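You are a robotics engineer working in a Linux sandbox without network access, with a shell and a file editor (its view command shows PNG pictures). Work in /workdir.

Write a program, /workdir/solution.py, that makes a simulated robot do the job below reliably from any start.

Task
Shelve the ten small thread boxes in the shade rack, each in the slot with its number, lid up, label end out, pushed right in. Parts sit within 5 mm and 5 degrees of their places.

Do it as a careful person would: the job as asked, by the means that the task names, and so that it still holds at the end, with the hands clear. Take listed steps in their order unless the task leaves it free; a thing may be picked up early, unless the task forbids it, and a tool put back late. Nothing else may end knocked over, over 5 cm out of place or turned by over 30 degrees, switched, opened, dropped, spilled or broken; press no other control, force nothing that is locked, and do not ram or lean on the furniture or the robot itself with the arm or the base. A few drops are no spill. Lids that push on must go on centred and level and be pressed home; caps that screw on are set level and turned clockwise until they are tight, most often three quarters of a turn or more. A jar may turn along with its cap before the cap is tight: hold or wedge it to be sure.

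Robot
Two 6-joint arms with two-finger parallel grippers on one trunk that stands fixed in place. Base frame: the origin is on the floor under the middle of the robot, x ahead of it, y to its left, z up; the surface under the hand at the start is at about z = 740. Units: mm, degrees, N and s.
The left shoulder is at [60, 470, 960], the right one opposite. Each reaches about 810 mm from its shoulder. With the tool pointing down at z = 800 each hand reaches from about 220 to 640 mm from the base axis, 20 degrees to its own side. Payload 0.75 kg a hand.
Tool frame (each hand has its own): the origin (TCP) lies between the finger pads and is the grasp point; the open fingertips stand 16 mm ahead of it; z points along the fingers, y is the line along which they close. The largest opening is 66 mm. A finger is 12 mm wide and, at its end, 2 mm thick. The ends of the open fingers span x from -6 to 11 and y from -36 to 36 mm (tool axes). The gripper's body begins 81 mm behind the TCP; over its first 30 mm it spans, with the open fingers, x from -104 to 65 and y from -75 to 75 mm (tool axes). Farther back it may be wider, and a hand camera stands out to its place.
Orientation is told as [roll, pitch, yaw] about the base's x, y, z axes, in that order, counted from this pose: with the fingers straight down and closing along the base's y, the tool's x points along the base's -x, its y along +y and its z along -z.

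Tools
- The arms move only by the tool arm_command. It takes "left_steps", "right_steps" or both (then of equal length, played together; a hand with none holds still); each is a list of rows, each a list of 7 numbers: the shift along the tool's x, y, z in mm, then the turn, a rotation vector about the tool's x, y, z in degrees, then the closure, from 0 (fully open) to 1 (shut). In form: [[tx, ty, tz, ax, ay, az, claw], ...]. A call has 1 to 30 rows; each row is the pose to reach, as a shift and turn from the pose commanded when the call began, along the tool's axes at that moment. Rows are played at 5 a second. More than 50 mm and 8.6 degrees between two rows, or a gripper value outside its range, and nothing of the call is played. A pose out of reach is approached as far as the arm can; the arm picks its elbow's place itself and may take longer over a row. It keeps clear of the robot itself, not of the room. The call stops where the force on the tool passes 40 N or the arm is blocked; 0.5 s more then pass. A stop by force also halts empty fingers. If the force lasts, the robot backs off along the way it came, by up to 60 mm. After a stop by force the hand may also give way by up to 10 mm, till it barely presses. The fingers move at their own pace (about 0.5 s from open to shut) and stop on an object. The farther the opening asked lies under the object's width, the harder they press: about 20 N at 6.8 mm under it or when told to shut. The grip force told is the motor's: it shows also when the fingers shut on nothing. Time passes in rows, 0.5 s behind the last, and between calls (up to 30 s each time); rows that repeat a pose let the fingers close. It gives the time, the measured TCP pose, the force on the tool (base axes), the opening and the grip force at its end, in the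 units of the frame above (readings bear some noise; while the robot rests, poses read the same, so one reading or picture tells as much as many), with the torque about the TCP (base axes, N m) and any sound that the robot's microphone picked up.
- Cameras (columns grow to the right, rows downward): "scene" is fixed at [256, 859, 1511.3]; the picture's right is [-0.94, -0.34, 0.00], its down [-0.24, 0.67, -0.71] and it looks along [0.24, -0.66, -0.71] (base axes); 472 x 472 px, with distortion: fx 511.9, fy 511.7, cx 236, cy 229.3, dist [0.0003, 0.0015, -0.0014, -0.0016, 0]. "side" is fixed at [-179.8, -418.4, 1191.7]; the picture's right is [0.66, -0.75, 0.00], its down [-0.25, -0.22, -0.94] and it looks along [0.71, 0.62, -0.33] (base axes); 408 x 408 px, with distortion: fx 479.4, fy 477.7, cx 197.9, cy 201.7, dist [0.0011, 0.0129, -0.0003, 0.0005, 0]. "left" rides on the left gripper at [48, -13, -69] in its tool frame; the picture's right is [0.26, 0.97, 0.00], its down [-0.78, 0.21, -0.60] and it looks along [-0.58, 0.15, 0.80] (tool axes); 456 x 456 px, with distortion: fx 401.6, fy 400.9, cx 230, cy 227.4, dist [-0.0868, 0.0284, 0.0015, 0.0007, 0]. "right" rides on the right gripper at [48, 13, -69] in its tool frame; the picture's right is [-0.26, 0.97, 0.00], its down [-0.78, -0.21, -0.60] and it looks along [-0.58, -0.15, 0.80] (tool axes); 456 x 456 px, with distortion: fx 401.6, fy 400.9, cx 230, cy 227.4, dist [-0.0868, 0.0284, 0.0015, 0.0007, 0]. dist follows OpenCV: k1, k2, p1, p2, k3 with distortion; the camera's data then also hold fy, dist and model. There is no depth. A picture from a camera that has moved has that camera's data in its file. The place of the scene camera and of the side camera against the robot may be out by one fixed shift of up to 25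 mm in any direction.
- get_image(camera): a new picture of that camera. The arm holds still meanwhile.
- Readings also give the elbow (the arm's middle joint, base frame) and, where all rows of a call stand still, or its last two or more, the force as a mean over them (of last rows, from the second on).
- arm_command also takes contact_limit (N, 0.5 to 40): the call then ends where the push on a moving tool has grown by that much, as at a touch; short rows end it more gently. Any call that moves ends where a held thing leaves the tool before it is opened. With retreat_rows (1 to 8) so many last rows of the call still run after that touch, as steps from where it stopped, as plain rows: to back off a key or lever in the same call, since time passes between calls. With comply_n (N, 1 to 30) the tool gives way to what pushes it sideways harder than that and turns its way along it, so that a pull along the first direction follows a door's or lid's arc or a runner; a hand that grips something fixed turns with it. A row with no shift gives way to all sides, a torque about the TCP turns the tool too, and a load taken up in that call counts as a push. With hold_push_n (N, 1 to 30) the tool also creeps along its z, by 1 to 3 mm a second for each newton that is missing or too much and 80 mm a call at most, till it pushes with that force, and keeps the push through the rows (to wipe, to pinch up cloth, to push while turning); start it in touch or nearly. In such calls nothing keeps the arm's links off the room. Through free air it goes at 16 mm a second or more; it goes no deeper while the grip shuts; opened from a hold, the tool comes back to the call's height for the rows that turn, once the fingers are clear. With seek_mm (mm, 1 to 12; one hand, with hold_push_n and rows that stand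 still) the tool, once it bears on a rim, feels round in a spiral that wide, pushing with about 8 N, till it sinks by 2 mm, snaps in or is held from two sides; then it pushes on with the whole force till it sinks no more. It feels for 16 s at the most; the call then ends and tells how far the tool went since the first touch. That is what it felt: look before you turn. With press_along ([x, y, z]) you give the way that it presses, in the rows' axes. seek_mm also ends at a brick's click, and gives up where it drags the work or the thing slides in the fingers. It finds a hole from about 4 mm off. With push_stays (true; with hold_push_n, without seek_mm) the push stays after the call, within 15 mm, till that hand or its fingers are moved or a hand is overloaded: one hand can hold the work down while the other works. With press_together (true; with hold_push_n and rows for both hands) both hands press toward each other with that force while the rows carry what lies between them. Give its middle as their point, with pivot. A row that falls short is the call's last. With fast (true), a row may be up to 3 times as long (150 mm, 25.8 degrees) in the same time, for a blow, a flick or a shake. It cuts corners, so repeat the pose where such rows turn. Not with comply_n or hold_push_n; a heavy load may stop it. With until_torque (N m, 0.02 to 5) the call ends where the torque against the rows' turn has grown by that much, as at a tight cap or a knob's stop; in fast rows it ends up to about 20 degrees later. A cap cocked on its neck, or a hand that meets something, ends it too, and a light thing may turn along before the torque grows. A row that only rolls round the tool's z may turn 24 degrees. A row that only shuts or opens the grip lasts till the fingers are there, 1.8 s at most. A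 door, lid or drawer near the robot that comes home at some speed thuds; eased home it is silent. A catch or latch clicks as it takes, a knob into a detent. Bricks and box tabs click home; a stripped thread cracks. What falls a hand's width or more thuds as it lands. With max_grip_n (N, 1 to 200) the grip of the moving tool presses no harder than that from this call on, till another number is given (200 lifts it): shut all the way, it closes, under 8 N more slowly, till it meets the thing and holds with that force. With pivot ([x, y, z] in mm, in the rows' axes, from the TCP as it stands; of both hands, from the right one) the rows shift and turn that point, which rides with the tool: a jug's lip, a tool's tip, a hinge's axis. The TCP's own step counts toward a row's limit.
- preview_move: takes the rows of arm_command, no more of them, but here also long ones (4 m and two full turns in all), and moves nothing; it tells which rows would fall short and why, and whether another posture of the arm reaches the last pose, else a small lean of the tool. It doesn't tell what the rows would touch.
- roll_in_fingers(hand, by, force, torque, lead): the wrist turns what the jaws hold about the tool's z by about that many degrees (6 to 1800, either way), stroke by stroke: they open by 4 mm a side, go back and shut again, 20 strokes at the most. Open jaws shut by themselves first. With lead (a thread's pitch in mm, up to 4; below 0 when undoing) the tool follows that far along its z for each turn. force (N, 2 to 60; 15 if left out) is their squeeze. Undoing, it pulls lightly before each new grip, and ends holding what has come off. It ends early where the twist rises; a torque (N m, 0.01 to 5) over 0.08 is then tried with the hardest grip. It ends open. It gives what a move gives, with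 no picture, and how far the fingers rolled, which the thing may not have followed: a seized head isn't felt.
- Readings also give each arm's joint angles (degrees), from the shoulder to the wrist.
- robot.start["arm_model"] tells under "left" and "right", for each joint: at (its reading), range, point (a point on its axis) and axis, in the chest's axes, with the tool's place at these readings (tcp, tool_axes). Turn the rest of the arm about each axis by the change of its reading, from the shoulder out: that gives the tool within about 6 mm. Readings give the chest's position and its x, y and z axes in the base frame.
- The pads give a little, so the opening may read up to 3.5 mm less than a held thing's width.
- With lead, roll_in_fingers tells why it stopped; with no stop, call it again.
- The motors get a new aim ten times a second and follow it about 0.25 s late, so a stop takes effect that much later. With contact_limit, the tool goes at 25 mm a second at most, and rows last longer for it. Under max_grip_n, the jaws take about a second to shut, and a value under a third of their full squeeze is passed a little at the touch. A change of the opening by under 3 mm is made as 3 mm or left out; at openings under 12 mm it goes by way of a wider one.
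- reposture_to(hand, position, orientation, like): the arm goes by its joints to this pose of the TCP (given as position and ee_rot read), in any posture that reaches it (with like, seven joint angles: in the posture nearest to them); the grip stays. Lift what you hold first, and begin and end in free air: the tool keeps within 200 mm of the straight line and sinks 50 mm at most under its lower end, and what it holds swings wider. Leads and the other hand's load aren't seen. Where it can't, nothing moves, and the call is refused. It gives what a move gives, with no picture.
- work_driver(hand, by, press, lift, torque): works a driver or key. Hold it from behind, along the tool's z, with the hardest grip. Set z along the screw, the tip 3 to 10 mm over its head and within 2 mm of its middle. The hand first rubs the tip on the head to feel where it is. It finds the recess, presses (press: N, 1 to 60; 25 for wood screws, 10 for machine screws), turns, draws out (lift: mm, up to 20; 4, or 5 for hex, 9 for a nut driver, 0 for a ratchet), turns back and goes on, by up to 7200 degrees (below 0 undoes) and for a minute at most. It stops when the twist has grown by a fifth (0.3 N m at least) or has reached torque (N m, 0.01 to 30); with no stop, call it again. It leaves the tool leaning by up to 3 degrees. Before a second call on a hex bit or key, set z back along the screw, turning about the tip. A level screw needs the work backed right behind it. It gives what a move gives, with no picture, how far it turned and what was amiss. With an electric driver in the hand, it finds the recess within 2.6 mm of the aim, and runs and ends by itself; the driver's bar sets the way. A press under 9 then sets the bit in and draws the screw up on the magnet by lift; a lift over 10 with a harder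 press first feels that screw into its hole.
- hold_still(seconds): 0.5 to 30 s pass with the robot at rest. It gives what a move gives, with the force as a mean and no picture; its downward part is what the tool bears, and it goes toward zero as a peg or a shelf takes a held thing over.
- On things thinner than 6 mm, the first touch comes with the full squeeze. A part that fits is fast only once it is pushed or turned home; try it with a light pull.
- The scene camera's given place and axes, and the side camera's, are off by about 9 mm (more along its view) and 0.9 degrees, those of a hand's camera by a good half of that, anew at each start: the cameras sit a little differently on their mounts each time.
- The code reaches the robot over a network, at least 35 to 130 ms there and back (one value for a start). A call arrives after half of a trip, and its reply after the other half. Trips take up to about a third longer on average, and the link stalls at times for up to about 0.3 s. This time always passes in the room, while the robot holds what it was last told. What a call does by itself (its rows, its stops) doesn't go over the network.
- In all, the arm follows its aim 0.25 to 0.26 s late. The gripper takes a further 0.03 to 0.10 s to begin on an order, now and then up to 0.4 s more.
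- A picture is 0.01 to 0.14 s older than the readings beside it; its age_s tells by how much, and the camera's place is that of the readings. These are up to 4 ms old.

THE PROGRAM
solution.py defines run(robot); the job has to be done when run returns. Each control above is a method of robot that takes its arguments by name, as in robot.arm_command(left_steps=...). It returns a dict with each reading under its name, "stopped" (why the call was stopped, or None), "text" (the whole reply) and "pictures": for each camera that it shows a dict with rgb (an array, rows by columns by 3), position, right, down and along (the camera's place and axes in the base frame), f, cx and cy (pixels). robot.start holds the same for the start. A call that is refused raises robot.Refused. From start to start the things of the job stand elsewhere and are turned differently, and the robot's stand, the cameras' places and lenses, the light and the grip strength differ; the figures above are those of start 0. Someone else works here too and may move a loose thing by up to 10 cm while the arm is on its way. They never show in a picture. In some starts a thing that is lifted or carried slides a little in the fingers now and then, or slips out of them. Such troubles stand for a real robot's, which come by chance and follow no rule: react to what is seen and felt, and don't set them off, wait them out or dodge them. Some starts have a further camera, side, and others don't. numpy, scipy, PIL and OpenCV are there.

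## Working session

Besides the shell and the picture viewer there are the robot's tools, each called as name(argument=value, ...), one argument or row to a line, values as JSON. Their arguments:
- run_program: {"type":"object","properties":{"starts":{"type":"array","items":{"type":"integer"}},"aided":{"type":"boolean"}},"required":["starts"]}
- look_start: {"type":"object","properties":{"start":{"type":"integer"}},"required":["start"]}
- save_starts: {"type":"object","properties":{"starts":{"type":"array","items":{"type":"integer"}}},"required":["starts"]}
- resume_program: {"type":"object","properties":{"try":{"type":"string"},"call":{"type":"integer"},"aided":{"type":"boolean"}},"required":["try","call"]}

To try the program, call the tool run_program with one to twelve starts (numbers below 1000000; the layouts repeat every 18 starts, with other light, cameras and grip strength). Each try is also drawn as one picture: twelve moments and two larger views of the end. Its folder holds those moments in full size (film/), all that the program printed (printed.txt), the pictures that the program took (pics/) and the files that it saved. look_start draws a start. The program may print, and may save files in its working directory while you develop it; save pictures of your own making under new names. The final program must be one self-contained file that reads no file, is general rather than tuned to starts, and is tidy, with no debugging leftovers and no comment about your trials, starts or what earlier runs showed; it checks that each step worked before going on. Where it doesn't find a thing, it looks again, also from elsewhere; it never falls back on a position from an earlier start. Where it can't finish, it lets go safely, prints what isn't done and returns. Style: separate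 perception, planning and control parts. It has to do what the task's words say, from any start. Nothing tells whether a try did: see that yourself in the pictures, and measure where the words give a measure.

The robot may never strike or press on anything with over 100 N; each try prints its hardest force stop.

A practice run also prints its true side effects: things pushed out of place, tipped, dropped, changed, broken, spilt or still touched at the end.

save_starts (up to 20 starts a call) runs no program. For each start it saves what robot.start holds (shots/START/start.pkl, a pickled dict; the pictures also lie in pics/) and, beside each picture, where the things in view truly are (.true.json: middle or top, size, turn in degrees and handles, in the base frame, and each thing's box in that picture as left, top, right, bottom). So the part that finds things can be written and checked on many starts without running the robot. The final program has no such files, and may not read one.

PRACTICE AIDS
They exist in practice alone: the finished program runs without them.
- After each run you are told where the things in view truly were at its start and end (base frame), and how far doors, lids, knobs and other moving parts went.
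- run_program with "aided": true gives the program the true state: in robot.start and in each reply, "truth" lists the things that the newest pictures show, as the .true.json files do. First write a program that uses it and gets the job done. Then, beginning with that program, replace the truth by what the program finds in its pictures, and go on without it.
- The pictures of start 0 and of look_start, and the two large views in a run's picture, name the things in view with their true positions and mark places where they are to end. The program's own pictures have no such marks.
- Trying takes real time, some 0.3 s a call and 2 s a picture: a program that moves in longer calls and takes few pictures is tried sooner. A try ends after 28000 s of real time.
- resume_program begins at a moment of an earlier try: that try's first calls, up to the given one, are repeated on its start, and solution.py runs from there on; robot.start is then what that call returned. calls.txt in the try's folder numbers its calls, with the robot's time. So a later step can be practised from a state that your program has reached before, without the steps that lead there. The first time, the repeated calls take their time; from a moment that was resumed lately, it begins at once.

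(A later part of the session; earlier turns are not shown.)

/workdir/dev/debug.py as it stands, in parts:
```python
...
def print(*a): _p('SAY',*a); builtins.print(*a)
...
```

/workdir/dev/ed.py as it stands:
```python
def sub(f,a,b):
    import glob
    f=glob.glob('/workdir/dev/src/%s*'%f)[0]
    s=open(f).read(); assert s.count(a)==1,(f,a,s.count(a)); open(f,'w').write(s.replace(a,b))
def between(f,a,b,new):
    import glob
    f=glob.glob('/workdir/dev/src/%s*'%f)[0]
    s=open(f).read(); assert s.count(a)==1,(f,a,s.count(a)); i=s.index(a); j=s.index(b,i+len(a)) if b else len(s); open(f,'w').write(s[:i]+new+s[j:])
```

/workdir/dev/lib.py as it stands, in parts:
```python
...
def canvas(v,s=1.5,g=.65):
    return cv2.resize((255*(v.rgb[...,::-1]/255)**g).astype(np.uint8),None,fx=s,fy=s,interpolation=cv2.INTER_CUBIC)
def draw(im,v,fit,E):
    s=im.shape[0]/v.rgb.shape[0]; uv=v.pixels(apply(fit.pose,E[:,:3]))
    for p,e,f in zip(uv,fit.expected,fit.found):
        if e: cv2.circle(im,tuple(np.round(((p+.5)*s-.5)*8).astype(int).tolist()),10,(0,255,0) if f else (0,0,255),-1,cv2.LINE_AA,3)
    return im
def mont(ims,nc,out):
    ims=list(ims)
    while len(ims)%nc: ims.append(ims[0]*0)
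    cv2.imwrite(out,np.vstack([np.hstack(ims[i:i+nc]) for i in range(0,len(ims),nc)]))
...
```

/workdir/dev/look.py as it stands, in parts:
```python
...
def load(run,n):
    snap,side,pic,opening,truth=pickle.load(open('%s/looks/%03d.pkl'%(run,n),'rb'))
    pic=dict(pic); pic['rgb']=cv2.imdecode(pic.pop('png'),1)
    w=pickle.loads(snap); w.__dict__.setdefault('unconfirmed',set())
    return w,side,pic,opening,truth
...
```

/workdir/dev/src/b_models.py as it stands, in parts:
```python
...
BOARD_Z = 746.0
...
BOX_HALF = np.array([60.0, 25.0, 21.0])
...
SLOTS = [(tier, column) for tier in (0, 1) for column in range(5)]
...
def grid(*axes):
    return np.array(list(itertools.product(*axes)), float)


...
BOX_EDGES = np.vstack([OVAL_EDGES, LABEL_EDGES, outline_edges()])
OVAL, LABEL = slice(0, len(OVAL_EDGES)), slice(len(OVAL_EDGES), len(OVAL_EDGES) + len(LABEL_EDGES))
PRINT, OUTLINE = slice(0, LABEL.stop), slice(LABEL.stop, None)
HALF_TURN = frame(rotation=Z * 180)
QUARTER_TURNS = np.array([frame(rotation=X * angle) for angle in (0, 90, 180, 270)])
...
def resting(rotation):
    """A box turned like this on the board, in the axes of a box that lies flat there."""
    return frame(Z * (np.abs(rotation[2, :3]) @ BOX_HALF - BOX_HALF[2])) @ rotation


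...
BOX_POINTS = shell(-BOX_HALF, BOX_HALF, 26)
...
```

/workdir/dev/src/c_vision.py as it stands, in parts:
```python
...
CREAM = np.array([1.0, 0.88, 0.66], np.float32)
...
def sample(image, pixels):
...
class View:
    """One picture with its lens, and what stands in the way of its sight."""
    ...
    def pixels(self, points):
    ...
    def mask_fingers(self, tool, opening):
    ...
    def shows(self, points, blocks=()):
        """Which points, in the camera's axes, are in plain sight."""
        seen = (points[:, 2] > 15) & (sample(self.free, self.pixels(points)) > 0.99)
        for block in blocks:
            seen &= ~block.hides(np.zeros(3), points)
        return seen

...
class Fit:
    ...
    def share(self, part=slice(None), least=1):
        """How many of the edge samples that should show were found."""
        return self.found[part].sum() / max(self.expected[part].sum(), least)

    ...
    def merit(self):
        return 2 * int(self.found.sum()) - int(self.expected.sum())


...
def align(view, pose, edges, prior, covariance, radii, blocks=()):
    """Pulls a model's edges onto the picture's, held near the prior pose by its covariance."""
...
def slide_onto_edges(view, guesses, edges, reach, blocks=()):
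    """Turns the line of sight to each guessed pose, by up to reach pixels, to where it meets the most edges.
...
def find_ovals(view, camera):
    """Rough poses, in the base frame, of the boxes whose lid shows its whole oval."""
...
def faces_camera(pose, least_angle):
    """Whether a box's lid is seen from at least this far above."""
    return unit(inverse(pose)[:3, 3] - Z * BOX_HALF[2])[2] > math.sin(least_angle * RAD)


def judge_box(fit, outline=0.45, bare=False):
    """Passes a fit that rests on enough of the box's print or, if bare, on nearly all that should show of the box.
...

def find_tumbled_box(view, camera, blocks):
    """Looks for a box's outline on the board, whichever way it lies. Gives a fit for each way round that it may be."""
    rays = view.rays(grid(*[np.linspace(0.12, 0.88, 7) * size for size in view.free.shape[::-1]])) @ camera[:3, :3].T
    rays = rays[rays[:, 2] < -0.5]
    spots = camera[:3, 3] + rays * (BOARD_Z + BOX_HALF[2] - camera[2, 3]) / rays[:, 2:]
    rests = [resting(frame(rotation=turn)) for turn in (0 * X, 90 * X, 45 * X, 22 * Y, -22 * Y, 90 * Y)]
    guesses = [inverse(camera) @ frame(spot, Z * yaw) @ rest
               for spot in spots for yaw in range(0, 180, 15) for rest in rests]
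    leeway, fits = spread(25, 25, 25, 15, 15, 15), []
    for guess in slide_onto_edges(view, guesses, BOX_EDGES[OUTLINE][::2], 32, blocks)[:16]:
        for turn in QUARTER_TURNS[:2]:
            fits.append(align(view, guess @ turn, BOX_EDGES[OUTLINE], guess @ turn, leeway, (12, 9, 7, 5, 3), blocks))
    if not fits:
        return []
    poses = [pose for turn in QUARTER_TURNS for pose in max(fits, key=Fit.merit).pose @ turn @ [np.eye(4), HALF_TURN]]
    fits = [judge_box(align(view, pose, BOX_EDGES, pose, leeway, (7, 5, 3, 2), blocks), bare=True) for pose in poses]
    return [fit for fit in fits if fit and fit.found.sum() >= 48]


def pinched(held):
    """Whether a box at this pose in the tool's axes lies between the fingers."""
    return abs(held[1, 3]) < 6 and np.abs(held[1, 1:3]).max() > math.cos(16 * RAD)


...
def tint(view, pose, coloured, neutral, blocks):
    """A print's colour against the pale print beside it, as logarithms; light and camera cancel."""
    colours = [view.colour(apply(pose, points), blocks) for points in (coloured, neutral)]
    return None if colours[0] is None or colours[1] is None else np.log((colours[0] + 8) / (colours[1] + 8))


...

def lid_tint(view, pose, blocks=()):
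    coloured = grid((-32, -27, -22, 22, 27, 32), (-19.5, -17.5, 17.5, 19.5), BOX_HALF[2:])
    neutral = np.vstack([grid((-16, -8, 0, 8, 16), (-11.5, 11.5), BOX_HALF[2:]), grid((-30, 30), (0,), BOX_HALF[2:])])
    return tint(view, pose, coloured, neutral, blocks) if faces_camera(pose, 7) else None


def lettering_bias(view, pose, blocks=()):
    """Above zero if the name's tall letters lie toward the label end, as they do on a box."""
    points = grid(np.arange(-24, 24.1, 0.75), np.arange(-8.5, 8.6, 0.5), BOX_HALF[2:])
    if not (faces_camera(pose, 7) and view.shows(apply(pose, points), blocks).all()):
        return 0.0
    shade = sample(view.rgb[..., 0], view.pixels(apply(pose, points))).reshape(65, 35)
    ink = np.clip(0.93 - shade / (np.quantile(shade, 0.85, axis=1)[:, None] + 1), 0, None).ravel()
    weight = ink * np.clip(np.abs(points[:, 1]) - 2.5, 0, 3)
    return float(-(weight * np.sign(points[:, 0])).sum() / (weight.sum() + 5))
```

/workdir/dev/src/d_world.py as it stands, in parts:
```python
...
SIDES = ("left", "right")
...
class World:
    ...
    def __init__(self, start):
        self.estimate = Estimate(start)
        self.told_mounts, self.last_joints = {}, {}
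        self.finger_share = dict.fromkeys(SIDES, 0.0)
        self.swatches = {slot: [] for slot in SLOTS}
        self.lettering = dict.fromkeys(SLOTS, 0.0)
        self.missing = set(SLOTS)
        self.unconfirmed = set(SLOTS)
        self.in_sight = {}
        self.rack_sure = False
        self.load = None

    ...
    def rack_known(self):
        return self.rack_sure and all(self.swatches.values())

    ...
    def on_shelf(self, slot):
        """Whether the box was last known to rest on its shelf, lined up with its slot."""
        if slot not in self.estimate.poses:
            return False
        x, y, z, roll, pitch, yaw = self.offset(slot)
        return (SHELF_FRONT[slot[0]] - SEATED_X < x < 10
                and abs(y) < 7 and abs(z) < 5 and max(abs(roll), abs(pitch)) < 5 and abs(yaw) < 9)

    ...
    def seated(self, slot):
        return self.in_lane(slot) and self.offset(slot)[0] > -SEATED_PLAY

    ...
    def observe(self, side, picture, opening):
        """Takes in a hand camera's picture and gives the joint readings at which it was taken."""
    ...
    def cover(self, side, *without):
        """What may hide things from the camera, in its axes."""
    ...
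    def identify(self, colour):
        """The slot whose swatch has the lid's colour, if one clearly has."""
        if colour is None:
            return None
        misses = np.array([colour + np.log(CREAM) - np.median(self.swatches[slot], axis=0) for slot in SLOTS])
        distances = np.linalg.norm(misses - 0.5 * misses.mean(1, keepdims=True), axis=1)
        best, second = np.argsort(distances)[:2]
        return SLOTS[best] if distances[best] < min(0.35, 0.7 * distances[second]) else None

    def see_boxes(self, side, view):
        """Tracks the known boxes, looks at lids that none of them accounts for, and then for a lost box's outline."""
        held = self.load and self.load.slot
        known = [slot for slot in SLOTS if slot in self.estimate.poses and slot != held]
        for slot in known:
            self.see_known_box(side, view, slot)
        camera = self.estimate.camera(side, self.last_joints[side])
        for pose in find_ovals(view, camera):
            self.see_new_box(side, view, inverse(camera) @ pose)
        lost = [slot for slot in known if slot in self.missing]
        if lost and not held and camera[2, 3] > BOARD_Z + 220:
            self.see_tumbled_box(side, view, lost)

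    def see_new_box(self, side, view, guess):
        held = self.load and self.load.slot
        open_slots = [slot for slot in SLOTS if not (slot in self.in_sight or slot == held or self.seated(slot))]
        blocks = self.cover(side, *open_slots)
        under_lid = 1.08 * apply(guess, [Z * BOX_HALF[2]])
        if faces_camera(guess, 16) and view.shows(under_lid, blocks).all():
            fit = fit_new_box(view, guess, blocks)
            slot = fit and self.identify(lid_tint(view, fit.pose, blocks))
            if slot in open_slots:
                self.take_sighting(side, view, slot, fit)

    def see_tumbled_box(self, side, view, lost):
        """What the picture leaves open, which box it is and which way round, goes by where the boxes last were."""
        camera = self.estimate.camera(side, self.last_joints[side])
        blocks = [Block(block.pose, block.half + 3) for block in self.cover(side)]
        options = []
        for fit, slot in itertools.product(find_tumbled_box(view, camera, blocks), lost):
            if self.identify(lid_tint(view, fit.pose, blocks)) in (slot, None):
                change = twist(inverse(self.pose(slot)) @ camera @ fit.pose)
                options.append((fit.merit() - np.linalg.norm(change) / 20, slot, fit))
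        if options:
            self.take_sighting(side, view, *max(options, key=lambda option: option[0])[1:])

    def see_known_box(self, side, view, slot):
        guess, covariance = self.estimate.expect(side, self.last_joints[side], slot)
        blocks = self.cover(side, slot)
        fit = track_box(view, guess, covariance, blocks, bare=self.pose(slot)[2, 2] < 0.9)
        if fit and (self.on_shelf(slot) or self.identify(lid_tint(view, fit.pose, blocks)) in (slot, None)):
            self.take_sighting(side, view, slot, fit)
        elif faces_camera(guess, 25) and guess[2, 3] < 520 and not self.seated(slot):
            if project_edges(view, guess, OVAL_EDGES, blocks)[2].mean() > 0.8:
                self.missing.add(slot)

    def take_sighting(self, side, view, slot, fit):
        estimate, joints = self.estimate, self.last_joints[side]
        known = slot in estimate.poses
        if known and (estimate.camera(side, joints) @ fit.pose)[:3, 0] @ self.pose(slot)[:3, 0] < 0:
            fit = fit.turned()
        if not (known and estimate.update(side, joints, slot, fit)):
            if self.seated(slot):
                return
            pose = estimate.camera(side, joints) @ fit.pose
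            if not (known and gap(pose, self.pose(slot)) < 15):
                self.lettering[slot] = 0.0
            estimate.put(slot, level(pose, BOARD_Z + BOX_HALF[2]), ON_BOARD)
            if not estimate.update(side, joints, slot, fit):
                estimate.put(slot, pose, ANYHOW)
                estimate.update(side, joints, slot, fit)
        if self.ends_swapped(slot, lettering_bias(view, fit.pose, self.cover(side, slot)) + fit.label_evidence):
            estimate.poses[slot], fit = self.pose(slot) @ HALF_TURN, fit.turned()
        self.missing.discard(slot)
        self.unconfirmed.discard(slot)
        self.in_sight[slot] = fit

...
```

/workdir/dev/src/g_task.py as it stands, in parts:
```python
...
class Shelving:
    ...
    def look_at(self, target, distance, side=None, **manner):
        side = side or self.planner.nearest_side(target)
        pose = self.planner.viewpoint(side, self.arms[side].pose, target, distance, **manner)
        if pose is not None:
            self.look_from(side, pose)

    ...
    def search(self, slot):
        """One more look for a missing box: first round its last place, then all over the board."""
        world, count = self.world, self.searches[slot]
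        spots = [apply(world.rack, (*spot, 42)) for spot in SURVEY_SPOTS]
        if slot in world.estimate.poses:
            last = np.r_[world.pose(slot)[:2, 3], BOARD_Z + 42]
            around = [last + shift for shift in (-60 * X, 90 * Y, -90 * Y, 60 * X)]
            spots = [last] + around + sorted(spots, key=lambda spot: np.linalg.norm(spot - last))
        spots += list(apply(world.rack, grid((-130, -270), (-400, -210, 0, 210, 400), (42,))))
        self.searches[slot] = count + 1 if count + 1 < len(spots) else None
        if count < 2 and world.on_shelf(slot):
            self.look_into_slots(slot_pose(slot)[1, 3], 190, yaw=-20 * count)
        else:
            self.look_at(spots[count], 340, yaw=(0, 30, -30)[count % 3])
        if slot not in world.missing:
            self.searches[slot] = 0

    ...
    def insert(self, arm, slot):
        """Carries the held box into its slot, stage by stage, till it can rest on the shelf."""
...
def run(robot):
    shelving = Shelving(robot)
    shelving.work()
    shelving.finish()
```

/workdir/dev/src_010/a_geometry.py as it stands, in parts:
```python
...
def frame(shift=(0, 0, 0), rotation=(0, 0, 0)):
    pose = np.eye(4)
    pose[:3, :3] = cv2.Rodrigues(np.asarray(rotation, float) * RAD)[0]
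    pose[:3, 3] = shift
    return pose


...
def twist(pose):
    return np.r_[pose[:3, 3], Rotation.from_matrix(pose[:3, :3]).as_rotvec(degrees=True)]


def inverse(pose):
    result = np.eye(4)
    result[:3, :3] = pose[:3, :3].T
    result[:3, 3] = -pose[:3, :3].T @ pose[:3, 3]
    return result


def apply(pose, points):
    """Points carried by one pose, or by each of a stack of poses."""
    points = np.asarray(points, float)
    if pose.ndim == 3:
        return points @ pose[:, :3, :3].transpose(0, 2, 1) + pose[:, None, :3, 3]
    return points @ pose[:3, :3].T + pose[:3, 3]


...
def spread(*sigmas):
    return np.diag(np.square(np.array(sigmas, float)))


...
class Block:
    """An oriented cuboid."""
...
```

```bash
cd /workdir/dev; cat tum.py; cat debug.py; cat rep.py; cat lib.py; cat build.sh; cat scan.sh
```

```text
from look import *
from multiprocessing import Pool
import time
def one(a):
    run,n=a; w,side,pic,opening,truth=load(run,n)
    if not w.rack_known() or w.load: return []
    w.observe(side,pic,opening); cam=w.estimate.camera(side,w.last_joints[side])
    if cam[2,3]<BOARD_Z+220 or w.missing: return []
    v=View(pic); v.mask_fingers(inverse(w.estimate.mounts[side]),opening); tag='%s:%d'%(run.split('/')[-1].replace('start',''),n); out=[]
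    def find(*wo): return find_tumbled_box(v,cam,[Block(b.pose,b.half+3) for b in w.cover(side,*wo)])
    t=time.process_time(); f=find(); t=time.process_time()-t
    if f: g=max(f,key=Fit.merit); out.append(tag+' FALSE %d/%d %s'%(g.found.sum(),g.expected.sum(),twist(inverse(w.rack)@cam@g.pose).round()))
    else: out.append('ok %.1f'%t)
    for k in [k for k in w.in_sight if k!=RACK and not w.seated(k) and w.in_sight[k].expected.sum()>100][:2]:
        f=find(k)
        if not f: out.append(tag+' MISS %s %d'%(k,w.in_sight[k].expected.sum())); continue
        g=max(f,key=Fit.merit); d=twist(inverse(w.pose(k))@cam@g.pose)
        out.append('hit' if np.abs(d[:5]).max()<6 else tag+' OFF %s %s'%(k,d.round()))
    return out
if __name__=='__main__':
    jobs=[(run,int(f[-7:-4])) for run in sorted(glob.glob('/workdir/runs/%s*'%sys.argv[1])) for f in sorted(glob.glob(run+'/looks/*.pkl'))[7:]]
    import collections; C=collections.Counter()
    with Pool(2) as p:
        for o in p.imap(one,jobs,4):
            for l in o:
                if l[0]=='0': print(l,flush=True)
                else: C[l[:4]]+=1
    print(C)


# ---- development recorder
import copy, pickle, time, traceback, os
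np.set_printoptions(suppress=True,linewidth=220,precision=1)
import sys,types
_m=sys.modules['sol']=types.ModuleType('sol')
for _k,_v in list(globals().items()):
    if isinstance(_v,type) and _v.__module__==__name__: _v.__module__='sol'; setattr(_m,_k,_v)
_S=dict(n=0,calls=0,t=0,truth=None); _MOV=[]
import builtins
_LOG=open('log.txt','w')
def _p(*a): builtins.print('[%d %.0f]'%(_S['calls'],_S['t']),*a,file=_LOG,flush=True)
def print(*a): _p('SAY',*a); builtins.print(*a)
class _Rob:
    def __init__(s,r): s._r=r; s.start=r.start; s.Refused=r.Refused
    def __getattr__(s,k):
        f=getattr(s._r,k)
        def g(**kw):
            try: r=f(**kw)
            except s.Refused as e: _p('REFUSED',k,e); raise
            _S['calls']+=1; _S['t']=r.get('time_s',_S['t'])
            if 'truth' in r: _S['truth']=r['truth']
            if r.get('stopped'): _p('STOPPED',k,r['stopped'])
            if k!='get_image':
                x=[l for l in r['text'].split('\n') if not l.startswith(('left_','right_','time_s','chest','truth')) and l.strip()]
                x=[l for l in x if not l.startswith(('Played','played','left joints allow','right joints allow'))]
                if x and x!=_S.get('x'): _p('TEXT',str(x)[:300])
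                _S['x']=x
            return r
        return g
def _nm(k): return 'rack' if k==RACK else '%d%d'%k
_obs=World.observe
def _observe(self,side,picture,opening):
    snap=pickle.dumps(self); t=time.process_time(); miss=set(self.missing); old={k:v.copy() for k,v in self.estimate.poses.items()}
    q=self.estimate.chains[side].solve(View(picture).told@inverse(self.told_mounts[side])); t0=self.estimate.tool(side,q)
    r=_obs(self,side,picture,opening); n=_S['n']; _S['n']+=1
    os.makedirs('looks',exist_ok=True)
    pic={k:v for k,v in picture.items() if k!='rgb'}; pic['png']=cv2.imencode('.png',np.asarray(picture['rgb']))[1]
    pickle.dump((snap,side,pic,opening,_S['truth']),open('looks/%03d.pkl'%n,'wb'))
    o=['%s:%.2f/%d'%(_nm(k),f.share(),f.expected.sum()) for k,f in self.in_sight.items()]
    mv=['%s%s'%(_nm(k),twist(inverse(old[k])@p)) for k,p in self.estimate.poses.items() if k in old and np.abs(twist(inverse(old[k])@p)).max()>3 and k in self.in_sight and not (self.load and self.load.slot==k)]
    _p('look',n,side[0],*o,'dtool',self.estimate.tool(side,r)[:3,3]-t0[:3,3],('held %s %s'%(twist(inverse(self.load.pose)@DOWN),self.load.measured) if self.load else ''),('MOVED '+' '.join(mv) if mv else ''),('MISSING %s'%(self.missing-miss) if self.missing-miss else ''))
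    if self.load and self.rack is not None:
        B=inverse(self.rack@slot_pose(self.load.slot))@self.estimate.tool(side,r)@self.load.pose
        if abs(B[1,3])<15 and B[0,3]>-190: _p('    nose',apply(B,(60+SEATED_X,0,0)),'rpy',twist(B)[3:])
    _S['truth']=None
    return r
World.observe=_observe
_fol=Arm.follow
def _follow(self,path,pace,touching=False):
    q0=self.joints.copy(); s0=self.sense.copy(); _fol(self,path,pace,touching)
    e=self.pose[:3,3]-self.world.estimate.tool(self.side,path[-1])[:3,3]
    _MOV.append((self.side,q0,path[-1],self.joints.copy(),self.aim.copy(),s0,self.sense.copy(),pace,touching,self.load is not None))
    if os.environ.get('V') or VERBOSE: _p('  mv',self.side[0],pace,self.pose[:3,3].round(),'err',e,'w',self.opening)
Arm.follow=_follow
def _wrap(name,desc):
    f=getattr(Shelving,name)
    def g(self,*a,**k):
        _p(name.upper(),desc(self,*a)); r=f(self,*a,**k)
        if name=='push': _p('  offset',self.world.offset(a[0]))
        return r
    setattr(Shelving,name,g)
_wrap('do',lambda s,j:(j.side,j.slot,'%.0f'%j.cost,GRASP_TABLE[j.choice],j.quarter,twist(s.world.pose(j.slot)),None if j.stage is None else twist(j.stage)[[0,1,5]]))
_wrap('push',lambda s,k:(k,s.world.offset(k)))
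_wrap('search',lambda s,k:k)
_wrap('put_load_aside',lambda s:'')
_wrap('draw_out',lambda s,a,k:'')
_wrap('finish',lambda s:(twist(s.world.rack),[s.world.offset(k)[0].round(1).item() for k in s.world.lying()],s.world.estimate.errors,s.world.finger_share))
_run=run
VERBOSE=True
def run(robot):
    _S['truth']=robot.start.get('truth')
    try: _run(_Rob(robot))
    except Exception: traceback.print_exc(); print(traceback.format_exc())
    pickle.dump(_MOV,open('moves.pkl','wb'))
# rep.py RUNGLOB : replays all looks with the present code and compares with what the next snapshot held
from look import *
from multiprocessing import Pool
def one(a):
    run,n=a; w,side,pic,opening,truth=load(run,n); miss=set(w.missing); old={k:v.copy() for k,v in w.estimate.poses.items()}; sure=w.rack_sure
    if w.rack is None: return []
    w.observe(side,pic,opening); out=[]; tag='%s:%d'%(run.split('/')[-1].replace('start',''),n)
    try: w2=load(run,n+1)[0]
    except Exception: return []
    nm=lambda k:'rack' if k==RACK else '%d%d'%k
    if sure and not w.rack_sure: out.append(tag+' RACK LOST')
    if w.missing-miss: out.append(tag+' missing %s'%(w.missing-miss))
    a,b=set(w.in_sight),set(w2.in_sight)
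    if b-a: out.append(tag+' no longer %s'%[(nm(k),round(w2.in_sight[k].share(),2),int(w2.in_sight[k].expected.sum()),k in miss) for k in b-a])
    for k in a&b:
        d=twist(inverse(w.in_sight[k].pose)@w2.in_sight[k].pose)
        if np.abs(d).max()>4: out.append(tag+' differs %s %s'%(nm(k),d.round(1)))
    if w.load and w.load.side==side and not w.load.measured: out.append(tag+' load unseen')
    return out
if __name__=='__main__':
    jobs=[(run,int(f[-7:-4])) for run in sorted(glob.glob('/workdir/runs/%s*'%sys.argv[1])) for f in sorted(glob.glob(run+'/looks/*.pkl'))[:130]]
    with Pool(2) as p:
        for o in p.imap(one,jobs,8):
            for l in o: print(l,flush=True)
    print(len(jobs))
import glob,os,pickle,json,sys
from scipy.optimize import least_squares,linear_sum_assignment
_d=os.path.dirname(os.path.abspath(__file__))
for _f in sorted(glob.glob(_d+'/src/*.py')): exec(compile(open(_f).read(),_f,'exec'))
import types
_m=sys.modules['sol']=types.ModuleType('sol')
for _k,_v in list(globals().items()):
    if isinstance(_v,type) and _v.__module__==__name__: _v.__module__='sol'; setattr(_m,_k,_v)
np.set_printoptions(suppress=True,linewidth=200,precision=2)
R0=np.diag([-1.,1,-1])
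def toolpose(r,side):
    M=frame(r[side+'_position']); M[:3,:3]=Rotation.from_euler('xyz',r[side+'_ee_rot'],degrees=True).as_matrix()@R0; return M
def canvas(v,s=1.5,g=.65):
    return cv2.resize((255*(v.rgb[...,::-1]/255)**g).astype(np.uint8),None,fx=s,fy=s,interpolation=cv2.INTER_CUBIC)
def draw(im,v,fit,E):
    s=im.shape[0]/v.rgb.shape[0]; uv=v.pixels(apply(fit.pose,E[:,:3]))
    for p,e,f in zip(uv,fit.expected,fit.found):
        if e: cv2.circle(im,tuple(np.round(((p+.5)*s-.5)*8).astype(int).tolist()),10,(0,255,0) if f else (0,0,255),-1,cv2.LINE_AA,3)
    return im
def mont(ims,nc,out):
    ims=list(ims)
    while len(ims)%nc: ims.append(ims[0]*0)
    cv2.imwrite(out,np.vstack([np.hstack(ims[i:i+nc]) for i in range(0,len(ims),nc)]))
def nominal_mount(side):
    s=1 if side=='left' else -1
    d=pickle.load(open('/workdir/shots/0/start.pkl','rb')); M=inverse(toolpose(d,side))@View(d['pictures'][side]).told; M[:3,3]=[48,-13*s,-69]; return M
#!/bin/bash
cd /workdir; cat dev/src/*.py > solution.py
[ "$1" = final ] || cat dev/debug.py >> solution.py
python -c "import ast;ast.parse(open('solution.py').read())" && wc -l solution.py
#!/bin/bash
for d in /workdir/runs/$1*; do f=$d/log.txt; [ -f $f ] || f=$d/printed.txt; echo "== $d  DO:$(grep -c '] DO' $f) PUSH:$(grep -c '] PUSH' $f) SEARCH:$(grep -c '] SEARCH' $f)"; grep -E "Trying|viewpoint|MOVED|MISSING|STOPPED|REFUSED|TEXT|PUT_LOAD|DRAW_OUT|Not done|False|Error" $f | grep -v "joints allow" | sed -E 's/ (rack|[01][0-4]):[0-9.]+\/[0-9]+//g; s/dtool \[[^]]*\]//; s/ +/ /g' | cut -c1-${W:-170} | head -${N:-25}; done
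```

```bash
cd /workdir/dev; cat look.py lk.py; export OMP_NUM_THREADS=1 OPENBLAS_NUM_THREADS=1; time python tum.py 010 > /tmp/tum.txt 2>&1; cat /tmp/tum.txt
```

```text
# usage: look.py RUN out ncols n1 n2 ...   replays looks with the present code and draws the fits
from lib import *
def load(run,n):
    snap,side,pic,opening,truth=pickle.load(open('%s/looks/%03d.pkl'%(run,n),'rb'))
    pic=dict(pic); pic['rgb']=cv2.imdecode(pic.pop('png'),1)
    w=pickle.loads(snap); w.__dict__.setdefault('unconfirmed',set())
    return w,side,pic,opening,truth
def rundir(r): return glob.glob('/workdir/runs/%03d_*'%int(r))[0] if str(r).isdigit() else r
def show(run,n,s=1.3):
    w,side,pic,opening,truth=load(run,n); w.observe(side,pic,opening); v=View(pic); im=canvas(v,s)
    for k,f in w.in_sight.items(): draw(im,v,f,RACK_EDGES if k==RACK else BOX_EDGES)
    cv2.putText(im,str(n),(5,20),0,.7,(0,255,255),2)
    print(n,side,{k:(round(f.share(),2),int(f.expected.sum())) for k,f in w.in_sight.items()})
    return im
if __name__=='__main__':
    run=rundir(sys.argv[1]); nc=int(sys.argv[3]); s=float(os.environ.get('S',1.0))
    mont([show(run,int(n),s) for n in sys.argv[4:]],nc,sys.argv[2])
from look import *
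import io,contextlib
ims=[]
for a in sys.argv[3:]:
    r,n=a.split(':')
    with contextlib.redirect_stdout(io.StringIO()): im=show(glob.glob('/workdir/runs/%s_start%s'%tuple(r.split('_')))[0],int(n),float(os.environ.get('S',1)))
    cv2.putText(im,r,(70,20),0,.6,(0,255,255),2); ims.append(im)
mont(ims,int(sys.argv[2]),sys.argv[1])
010_12:7 FALSE 48/53 [-82. 216.  44.   7. 174.  -2.]
010_12:7 OFF (0, 0) [  -4.   -2.   15. -170.    3.  -33.]
010_12:7 OFF (0, 4) [ 131.  -41.   23. -131.  117.    5.]
010_12:8 FALSE 80/80 [-60. 207.  24.  -3.   3.  -5.]
010_12:8 OFF (0, 4) [136. -18.   3.  -4.  -1.  95.]
010_12:9 MISS (1, 2) 169
010_12:10 FALSE 88/88 [ -36. -206.   24.  179.   -1.   -1.]
010_12:10 OFF (0, 1) [  -3. -108.    3.   33.  176.    1.]
010_12:10 OFF (0, 3) [-157. -139.    4.    4.  180.    0.]
010_12:11 MISS (0, 1) 152
010_12:11 MISS (1, 2) 165
010_13:10 FALSE 78/78 [ -37. -206.   24. -180.    1.   -1.]
010_13:10 OFF (1, 0) [ 158.   61.    3. -180.    1.   -1.]
010_13:11 MISS (1, 2) 169
010_13:112 FALSE 53/61 [-69. -77.  47.  76.  76.  55.]
010_14:11 FALSE 67/73 [ -37. -290.   23.   -1.  177.    0.]
010_14:11 OFF (1, 2) [ 35.  88.   1. 180.   0.  -4.]
010_14:11 OFF (0, 3) [-172. -111.    2.  178.   21.   -4.]
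010_14:12 MISS (1, 2) 125
010_15:11 MISS (1, 2) 131
010_15:12 MISS (1, 2) 169
010_15:14 MISS (1, 2) 169
010_15:14 MISS (1, 4) 152
010_16:9 FALSE 56/70 [-64. -82.  68.  56.  27. 119.]
010_16:9 OFF (1, 2) [-32. 122.  47.  55.  27. 120.]
010_16:10 FALSE 87/113 [ -48. -211.   53.  -88.  -10.   -9.]
010_16:10 OFF (0, 3) [-144. -134.   32.   12. -119.  122.]
010_16:11 MISS (0, 1) 134
010_16:11 MISS (1, 2) 191
010_16:117 FALSE 59/72 [-7. 33. 70. -6.  5. -6.]
010_17:11 MISS (1, 2) 136
010_17:12 MISS (1, 2) 169
010_17:16 FALSE 82/109 [ -41. -124.  102.   90.  -13.   14.]
010_17:16 OFF (1, 2) [ -8.  81.  80.  90. -13.  15.]
010_18:10 MISS (0, 1) 192
010_18:10 MISS (0, 3) 134
010_18:11 MISS (1, 2) 186
010_18:47 MISS (1, 1) 102
010_19:11 FALSE 60/73 [ -70. -216.   61.    4.  126. -127.]
010_19:11 OFF (1, 2) [  -2.   -1.   14. -177.    1.  -17.]
010_19:11 OFF (1, 4) [  39. -198.   40.  -51.  -94.   97.]
010_19:12 FALSE 62/73 [ 107. -188.  110.   15. -127.  122.]
010_19:12 OFF (1, 2) [ 140.   19.   90.   15. -128.  122.]
010_20:9 MISS (1, 4) 102
010_20:10 MISS (0, 3) 126
010_20:11 MISS (0, 1) 134
010_21:11 FALSE 76/76 [ -37. -206.   23.  180.   -1.    1.]
010_21:11 OFF (1, 4) [ 146. -151.    1.  176.  -39.    1.]
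010_21:12 MISS (0, 1) 134
010_21:12 MISS (1, 2) 188
010_22:9 MISS (1, 2) 110
010_22:10 OFF (0, 1) [  19.    0.    0.    0. -165.   -0.]
010_22:10 MISS (0, 3) 147
010_22:11 MISS (0, 1) 169
010_22:11 MISS (1, 2) 134
010_23:11 MISS (1, 2) 141
010_23:11 MISS (0, 1) 134
010_23:12 MISS (0, 1) 134
010_23:12 MISS (1, 2) 170
010_23:16 MISS (0, 0) 114
010_23:16 MISS (1, 3) 134
010_23:51 OFF (0, 4) [  10.   -0.    3.   -0. -164.    2.]
Counter({'ok 3': 25, 'hit': 22, 'ok 1': 19, 'ok 2': 4})
real	5m5.241s
user	9m55.288s
sys	0m1.908s
```

```bash
cd /workdir/dev; S=1 python lk.py /workdir/v/a.png 3 010_12:8 010_12:10 010_14:11 010_12:11 010_16:9 010_19:11
```

```text
(no output)
```

View /workdir/v/a.png

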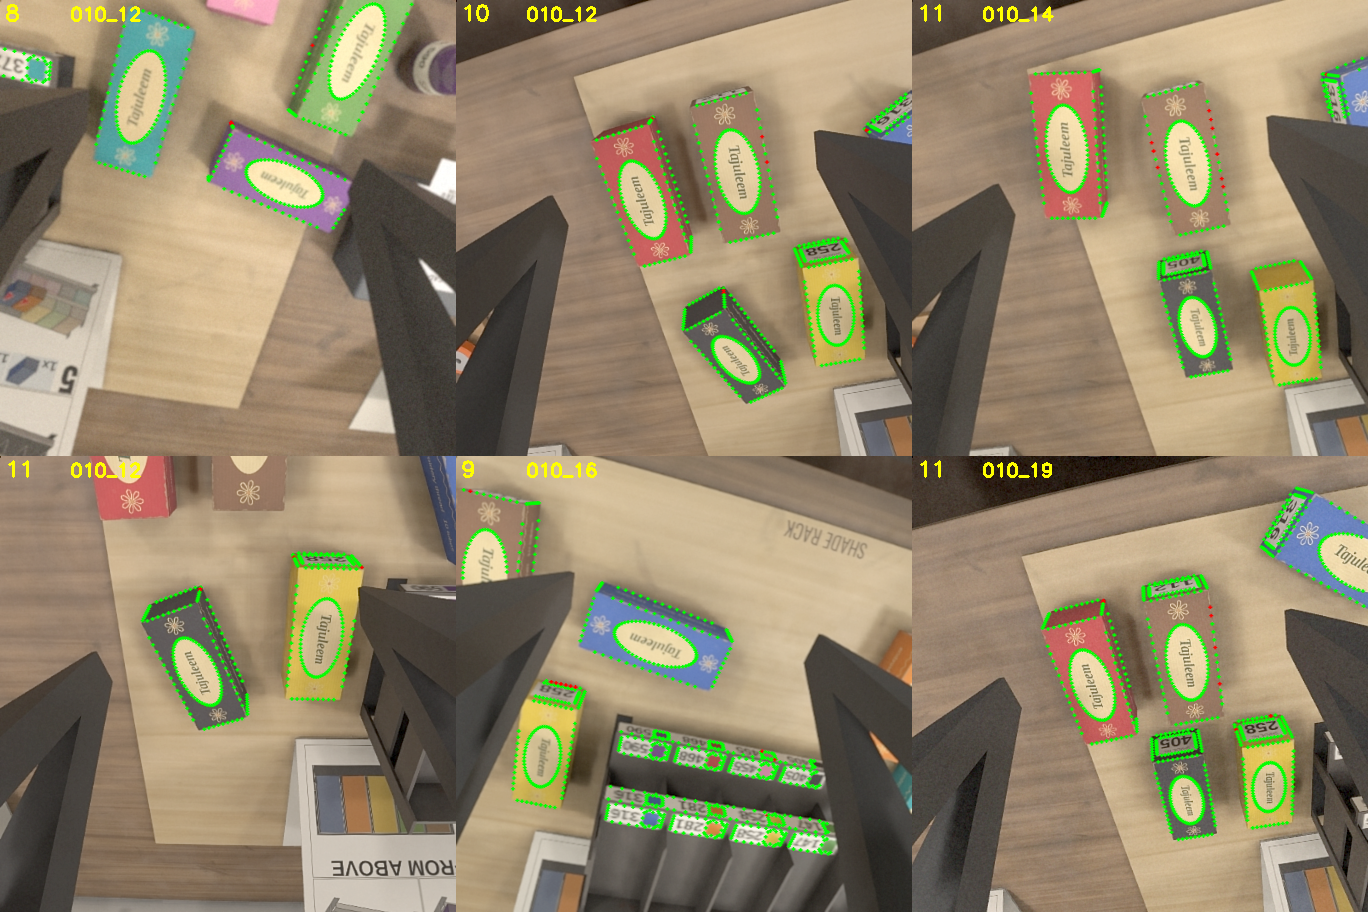

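```bash
cd /workdir/dev; cat ed.py; cat > /tmp/e1.py <<'EOF'
import sys; sys.path.insert(0,'/workdir/dev')
from ed import *
between('c','def find_tumbled_box(','def pinched(','''def colour_distance(misses):
    """The size of differences between colours, as logarithms; brightness counts half."""
    return np.linalg.norm(misses - 0.5 * misses.mean(-1, keepdims=True), axis=-1)


def find_patches(view, camera, shade, blocks):
    """The middles, in the base frame, of the largest patches of this colour that lie about the board."""
    spots = np.r_[camera[:2, 3], BOARD_Z + BOX_HALF[2]] + 5 * grid(range(-70, 70), range(-70, 70), (0,))
    points = apply(inverse(camera), spots)
    distance = colour_distance(np.log(sample(view.rgb, view.pixels(points)) + 8) - shade)
    match = (np.exp(-np.square(distance / 0.22)) * view.shows(points, blocks)).reshape(140, 140)
    density = (cv2.GaussianBlur(match, (0, 0), 5) - cv2.GaussianBlur(match, (0, 0), 14)).ravel()
    patches = []
    while density.max() > 0.06 and len(patches) < 4:
        patches.append(spots[density.argmax()])
        density[np.linalg.norm(spots - patches[-1], axis=1) < 60] = 0
    return patches


def fit_tumbled_box(view, camera, spot, blocks):
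    """Fits a box's outline near a spot, whichever way it lies. Gives a fit for each way round that it may be."""
    rests = [resting(frame(rotation=turn)) for turn in (0 * X, 90 * X, 45 * X, 22 * Y, -22 * Y, 90 * Y)]
    guesses = [inverse(camera) @ frame(spot, Z * yaw) @ rest for yaw in range(0, 180, 12) for rest in rests]
    leeway, edges = spread(25, 25, 25, 15, 15, 15), BOX_EDGES[OUTLINE]
    guesses = slide_onto_edges(view, guesses, edges, 32, blocks)[:8]
    fits = [align(view, pose, edges, pose, leeway, (12, 9, 7, 5, 3), blocks)
            for guess in guesses for pose in guess @ QUARTER_TURNS[:2]]
    poses = [pose for turn in QUARTER_TURNS for pose in max(fits, key=Fit.merit).pose @ turn @ [np.eye(4), HALF_TURN]]
    fits = [judge_box(align(view, pose, BOX_EDGES, pose, leeway, (7, 5, 3, 2), blocks), bare=True) for pose in poses]
    return [fit for fit in fits if fit and fit.found.sum() >= 44]


''')
between('c','def lid_tint(','def lettering_bias(','''def lid_tint(view, pose, blocks=()):
    coloured = grid((-32, -27, -22, 22, 27, 32), (-19.5, -17.5, 17.5, 19.5), BOX_HALF[2:])
    return tint(view, pose, coloured, OVAL_GROUND, blocks) if faces_camera(pose, 7) else None


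def top_colour(view, camera, pose, blocks):
    """The colour, as logarithms, of the face of a box that is turned up the most."""
    upward = (camera @ pose)[2, :3]
    axis = np.abs(upward).argmax()
    points = grid(*[np.linspace(-0.8, 0.8, 5)] * 3)
    points[:, axis] = np.sign(upward[axis])
    colour = view.colour(apply(pose, points * BOX_HALF), blocks)
    return None if colour is None else np.log(colour + 8)


''')
sub('b','''HALF_TURN = frame(''','''OVAL_GROUND = np.vstack([grid((-16, -8, 0, 8, 16), (-11.5, 11.5), BOX_HALF[2:]), grid((-30, 30), (0,), BOX_HALF[2:])])
HALF_TURN = frame(''')
sub('d','''        distances = np.linalg.norm(misses - 0.5 * misses.mean(1, keepdims=True), axis=1)
''','''        distances = colour_distance(misses)
''')
sub('d','''        self.in_sight = {}
        self.rack_sure = False
''','''        self.creams = {side: [] for side in SIDES}
        self.stray = None
        self.in_sight = {}
        self.rack_sure = False
''')
between('d','    def see_boxes(','    def see_new_box(','''    def see_boxes(self, side, view):
        """Tracks the known boxes, looks at lids that none of them accounts for, and then for a stray box's colour."""
        held = self.load and self.load.slot
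        for slot in SLOTS:
            if slot in self.estimate.poses and slot != held:
                self.see_known_box(side, view, slot)
        camera = self.estimate.camera(side, self.last_joints[side])
        for pose in find_ovals(view, camera):
            self.see_new_box(side, view, inverse(camera) @ pose)
        if self.stray in self.missing and self.creams[side]:
            self.see_tumbled_box(side, view, self.stray)

''')
between('d','    def see_tumbled_box(','    def see_known_box(','''    def see_tumbled_box(self, side, view, slot):
        """What the picture leaves open about the way round goes by how the box last lay."""
        camera = self.estimate.camera(side, self.last_joints[side])
        cream, blocks = np.median(self.creams[side], axis=0), self.cover(side)
        shade = cream - np.log(CREAM) + np.median(self.swatches[slot], axis=0)
        last, options = self.estimate.poses.get(slot, np.eye(4)), []
        for spot in find_patches(view, camera, shade, [Block(block.pose, block.half + 5) for block in blocks]):
            for fit in fit_tumbled_box(view, camera, spot, blocks):
                pose, colour = camera @ fit.pose, top_colour(view, camera, fit.pose, blocks)
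                lowest = apply(pose, BOX_POINTS)[:, 2].min() - BOARD_Z
                if colour is not None and self.identify(colour - cream) == slot and -12 < lowest < 60:
                    options.append((fit.merit() - np.linalg.norm(twist(inverse(last) @ pose)[3:]) / 40, fit))
        if options:
            self.take_sighting(side, view, slot, max(options, key=lambda option: option[0])[1])

''')
sub('d','''        self.missing.discard(slot)
        self.unconfirmed.discard(slot)
''','''        cream = view.colour(apply(fit.pose, OVAL_GROUND)) if fit.share(OVAL, 50) > 0.9 else None
        if cream is not None and not self.on_shelf(slot):
            self.creams[side].append(np.log(cream + 8))
        self.missing.discard(slot)
        self.unconfirmed.discard(slot)
''')
sub('g','''            self.look_at(spots[count], 340, yaw=(0, 30, -30)[count % 3])
''','''            world.stray = slot if count >= 2 else None
            self.look_at(spots[count], 340, yaw=(0, 30, -30)[count % 3])
            world.stray = None
''')
sub('g','''        """One more look for a missing box: first round its last place, then all over the board."""''','''        """One more look for a missing box: round its last place, then all over the board; at first only for its lid."""''')
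EOF
python /tmp/e1.py
sed -i "s/w.__dict__.setdefault('unconfirmed',set())/w.__dict__.setdefault('unconfirmed',set()); w.__dict__.setdefault('creams',{s:[] for s in SIDES}); w.__dict__.setdefault('stray',None)/" look.py
cat > tum.py <<'EOF'
from look import *
from multiprocessing import Pool
import time,copy
def one(run):
    out=[]; creams={s:[] for s in SIDES}
    for f in sorted(glob.glob(run+'/looks/*.pkl'))[5:60]:
        n=int(f[-7:-4]); w,side,pic,opening,truth=load(run,n)
        if not w.rack_known() or w.load: continue
        w.creams=creams
        w.observe(side,pic,opening); cam=w.estimate.camera(side,w.last_joints[side])
        if cam[2,3]<BOARD_Z+220 or w.missing or not creams[side]: continue
        v=View(pic); v.mask_fingers(inverse(w.estimate.mounts[side]),opening); tag='%s:%d'%(run.split('/')[-1].replace('start',''),n)
        for k in SLOTS:
            if w.seated(k): continue
            u=copy.deepcopy(w); u.missing.add(k); got=[]; u.take_sighting=lambda s,v,sl,fit: got.append(fit)
            t=time.process_time(); u.see_tumbled_box(side,v,k); t=time.process_time()-t
            vis=k in w.in_sight and w.in_sight[k].expected[OUTLINE].sum()>=50
            if not got: out.append(tag+' MISS %s %d'%(k,w.in_sight[k].expected.sum()) if vis else 'none'); continue
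            g=got[0]; d=twist(inverse(w.pose(k))@cam@g.pose)
            out.append('hit' if np.abs(d[:5]).max()<7 else tag+' OFF %s %s %d/%d %s'%(k,d.round(),g.found.sum(),g.expected.sum(),vis))
    return out
if __name__=='__main__':
    import collections; C=collections.Counter()
    with Pool(2) as p:
        for o in p.imap(one,sorted(glob.glob('/workdir/runs/%s*'%sys.argv[1]))):
            for l in o:
                if l[0]=='0': print(l,flush=True)
                else: C[l[:4]]+=1
    print(C)
EOF
export OMP_NUM_THREADS=1 OPENBLAS_NUM_THREADS=1; time python tum.py 010
```

```text
def sub(f,a,b):
    import glob
    f=glob.glob('/workdir/dev/src/%s*'%f)[0]
    s=open(f).read(); assert s.count(a)==1,(f,a,s.count(a)); open(f,'w').write(s.replace(a,b))
def between(f,a,b,new):
    import glob
    f=glob.glob('/workdir/dev/src/%s*'%f)[0]
    s=open(f).read(); assert s.count(a)==1,(f,a,s.count(a)); i=s.index(a); j=s.index(b,i+len(a)) if b else len(s); open(f,'w').write(s[:i]+new+s[j:])
010_12:7 OFF (0, 0) [  23.   -6.   22. -179.   -1.    9.] 49/54 True
010_12:7 MISS (0, 4) 134
010_12:7 MISS (1, 1) 192
010_12:8 MISS (0, 4) 109
010_12:8 MISS (1, 1) 110
010_12:10 MISS (1, 2) 162
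010_12:11 MISS (0, 1) 152
010_13:11 MISS (1, 4) 110
010_15:11 OFF (1, 2) [ -31.   -5.   58. -179.   -1.   -8.] 60/68 True
010_15:12 OFF (1, 2) [  -1.   -1.   14. -175.   -0.  -13.] 83/113 True
010_15:14 MISS (0, 1) 94
010_16:9 MISS (1, 4) 134
010_16:10 MISS (1, 0) 169
010_19:11 MISS (0, 1) 169
010_19:11 MISS (1, 0) 169
010_19:24 OFF (1, 0) [ 127.  281.   47. -119. -130.  -29.] 56/70 False
010_20:10 MISS (0, 3) 126
010_20:11 MISS (0, 1) 134
010_21:11 MISS (1, 0) 169
010_21:11 MISS (1, 4) 117
010_21:12 MISS (0, 1) 134
010_22:10 MISS (1, 0) 169
010_22:10 MISS (1, 2) 134
010_22:11 MISS (1, 2) 134
010_23:12 MISS (0, 1) 134
010_23:12 MISS (1, 2) 170
010_23:16 MISS (0, 0) 114
010_23:51 MISS (0, 4) 169
Counter({'none': 260, 'hit': 63})
real	2m12.346s
user	4m1.719s
sys	0m0.919s
```

```bash
cd /workdir/dev; cat > tw.py <<'EOF'
from look import *
import copy
ims=[]
for a in sys.argv[2:]:
    r,n,k=a.split(':'); n=int(n); k=(int(k[0]),int(k[1])); run=glob.glob('/workdir/runs/%s_start%s'%tuple(r.split('_')))[0]
    creams={s:[] for s in SIDES}
    for m in range(5,min(n,16)):
        w,side,pic,opening,truth=load(run,m); w.creams=creams; w.stray=None
        if w.rack_known(): w.observe(side,pic,opening)
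    w,side,pic,opening,truth=load(run,n); w.creams=creams; w.stray=None; w.observe(side,pic,opening); w.missing.add(k)
    cam=w.estimate.camera(side,w.last_joints[side]); v=View(pic); v.mask_fingers(inverse(w.estimate.mounts[side]),opening); im=canvas(v,1)
    cream, blocks = np.median(w.creams[side], axis=0), w.cover(side)
    shade = cream - np.log(CREAM) + np.median(w.swatches[k], axis=0)
    print(a)
    for spot in find_patches(v, cam, shade, [Block(block.pose, block.half + 5) for block in blocks]):
        cv2.circle(im,tuple(v.pixels(apply(inverse(cam),spot)).round().astype(int).tolist()),6,(255,0,255),2)
        fits=fit_tumbled_box(v,cam,spot,blocks); print('  spot',(spot-w.pose(k)[:3,3]).round(),len(fits))
        for f in sorted(fits,key=Fit.merit)[::-1][:3]:
            c=top_colour(v,cam,f.pose,blocks)
            print('     ',f.found.sum(),f.expected.sum(),twist(inverse(w.pose(k))@cam@f.pose).round(),c is not None and (w.identify(c-cream),colour_distance(c-shade).round(2)),'low',round(apply(cam@f.pose,BOX_POINTS)[:,2].min()-BOARD_Z))
        if fits: draw(im,v,max(fits,key=Fit.merit),BOX_EDGES)
    cv2.putText(im,a,(5,20),0,.6,(0,255,255),2); ims.append(im)
mont(ims,3,sys.argv[1])
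EOF
python tw.py /workdir/v/a.png 010_12:7:11 010_19:11:01 010_19:11:10 010_23:12:12 010_23:51:04 010_15:11:12 010_19:24:10 010_22:10:12 010_12:7:00
```

```text
010_12:7:11
  spot [-33.  10.  -0.] 2
      64 78 [-15. -17. -19.  -7. 136. 103.] ((1, 1), np.float32(0.28)) low -38
      64 78 [ -15.  -17.  -19. -105.   -5.  -11.] ((1, 1), np.float32(0.28)) low -38
  spot [52. -5. -0.] 0
010_19:11:01
  spot [-23.   3.   0.] 1
      66 73 [  20.   -0.   -2.    1. -166.    1.] ((0, 1), np.float32(0.05)) low -17
010_19:11:10
  spot [ 128. -161.    0.] 0
  spot [ -47. -181.    0.] 0
  spot [ 183. -186.    0.] 0
  spot [63.  4.  0.] 0
010_23:12:12
  spot [56.  3. -0.] 0
  spot [-24.  -2.  -0.] 2
      100 123 [  5.   4.  -7. -11.  -9. 177.] ((1, 2), np.float32(0.18)) low -16
      70 84 [  2.  -2. -10.  -9. 120. 122.] ((1, 2), np.float32(0.21)) low -24
010_23:51:04
  spot [-27.  -6.   0.] 1
      65 73 [  10.   -0.    3.   -0. -164.    2.] ((0, 4), np.float32(0.09)) low -14
  spot [53. -1.  0.] 1
      66 73 [  10.   -0.    3.   -0. -164.    2.] ((0, 4), np.float32(0.08)) low -13
010_15:11:12
  spot [59.  2. -0.] 0
  spot [-21.  -8.  -0.] 4
      77 85 [-18.  -7.  40. -88.  -9.  -8.] (None, np.float32(0.39)) low 24
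      60 68 [ -31.   -5.   58. -179.   -1.   -8.] ((1, 2), np.float32(0.33)) low 53
      50 55 [-17.  -7.  40. -10. 121. 123.] (None, np.float32(0.38)) low 26
010_19:24:10
  spot [100. 208.   0.] 2
      57 71 [134. 211.  47.  62. -79.  79.] (None, np.float32(0.44)) low 4
      57 71 [134. 211.  47. -62. -79. -79.] (None, np.float32(0.44)) low 4
  spot [105. 268.   0.] 1
      56 70 [ 127.  281.   47. -119. -130.  -29.] ((1, 0), np.float32(0.12)) low 29
  spot [-105.  378.    0.] 0
  spot [-30. 268.   0.] 4
      102 102 [  14.  248.    0.   -1.   -1. -133.] ((1, 3), np.float32(0.63)) low -1
      102 102 [ 14. 248.   0.  -1.   1.  47.] ((1, 3), np.float32(0.63)) low -1
      46 46 [  13.  248.    2.   71. -163.    1.] ((1, 3), np.float32(0.63)) low 0
010_22:10:12
  spot [38. 44.  0.] 0
  spot [ 23. -41.   0.] 0
010_12:7:00
  spot [-27.  -4.   0.] 1
      49 54 [  23.   -6.   22. -179.   -1.    9.] ((0, 0), np.float32(0.2)) low 16
  spot [53. -4.  0.] 0
```

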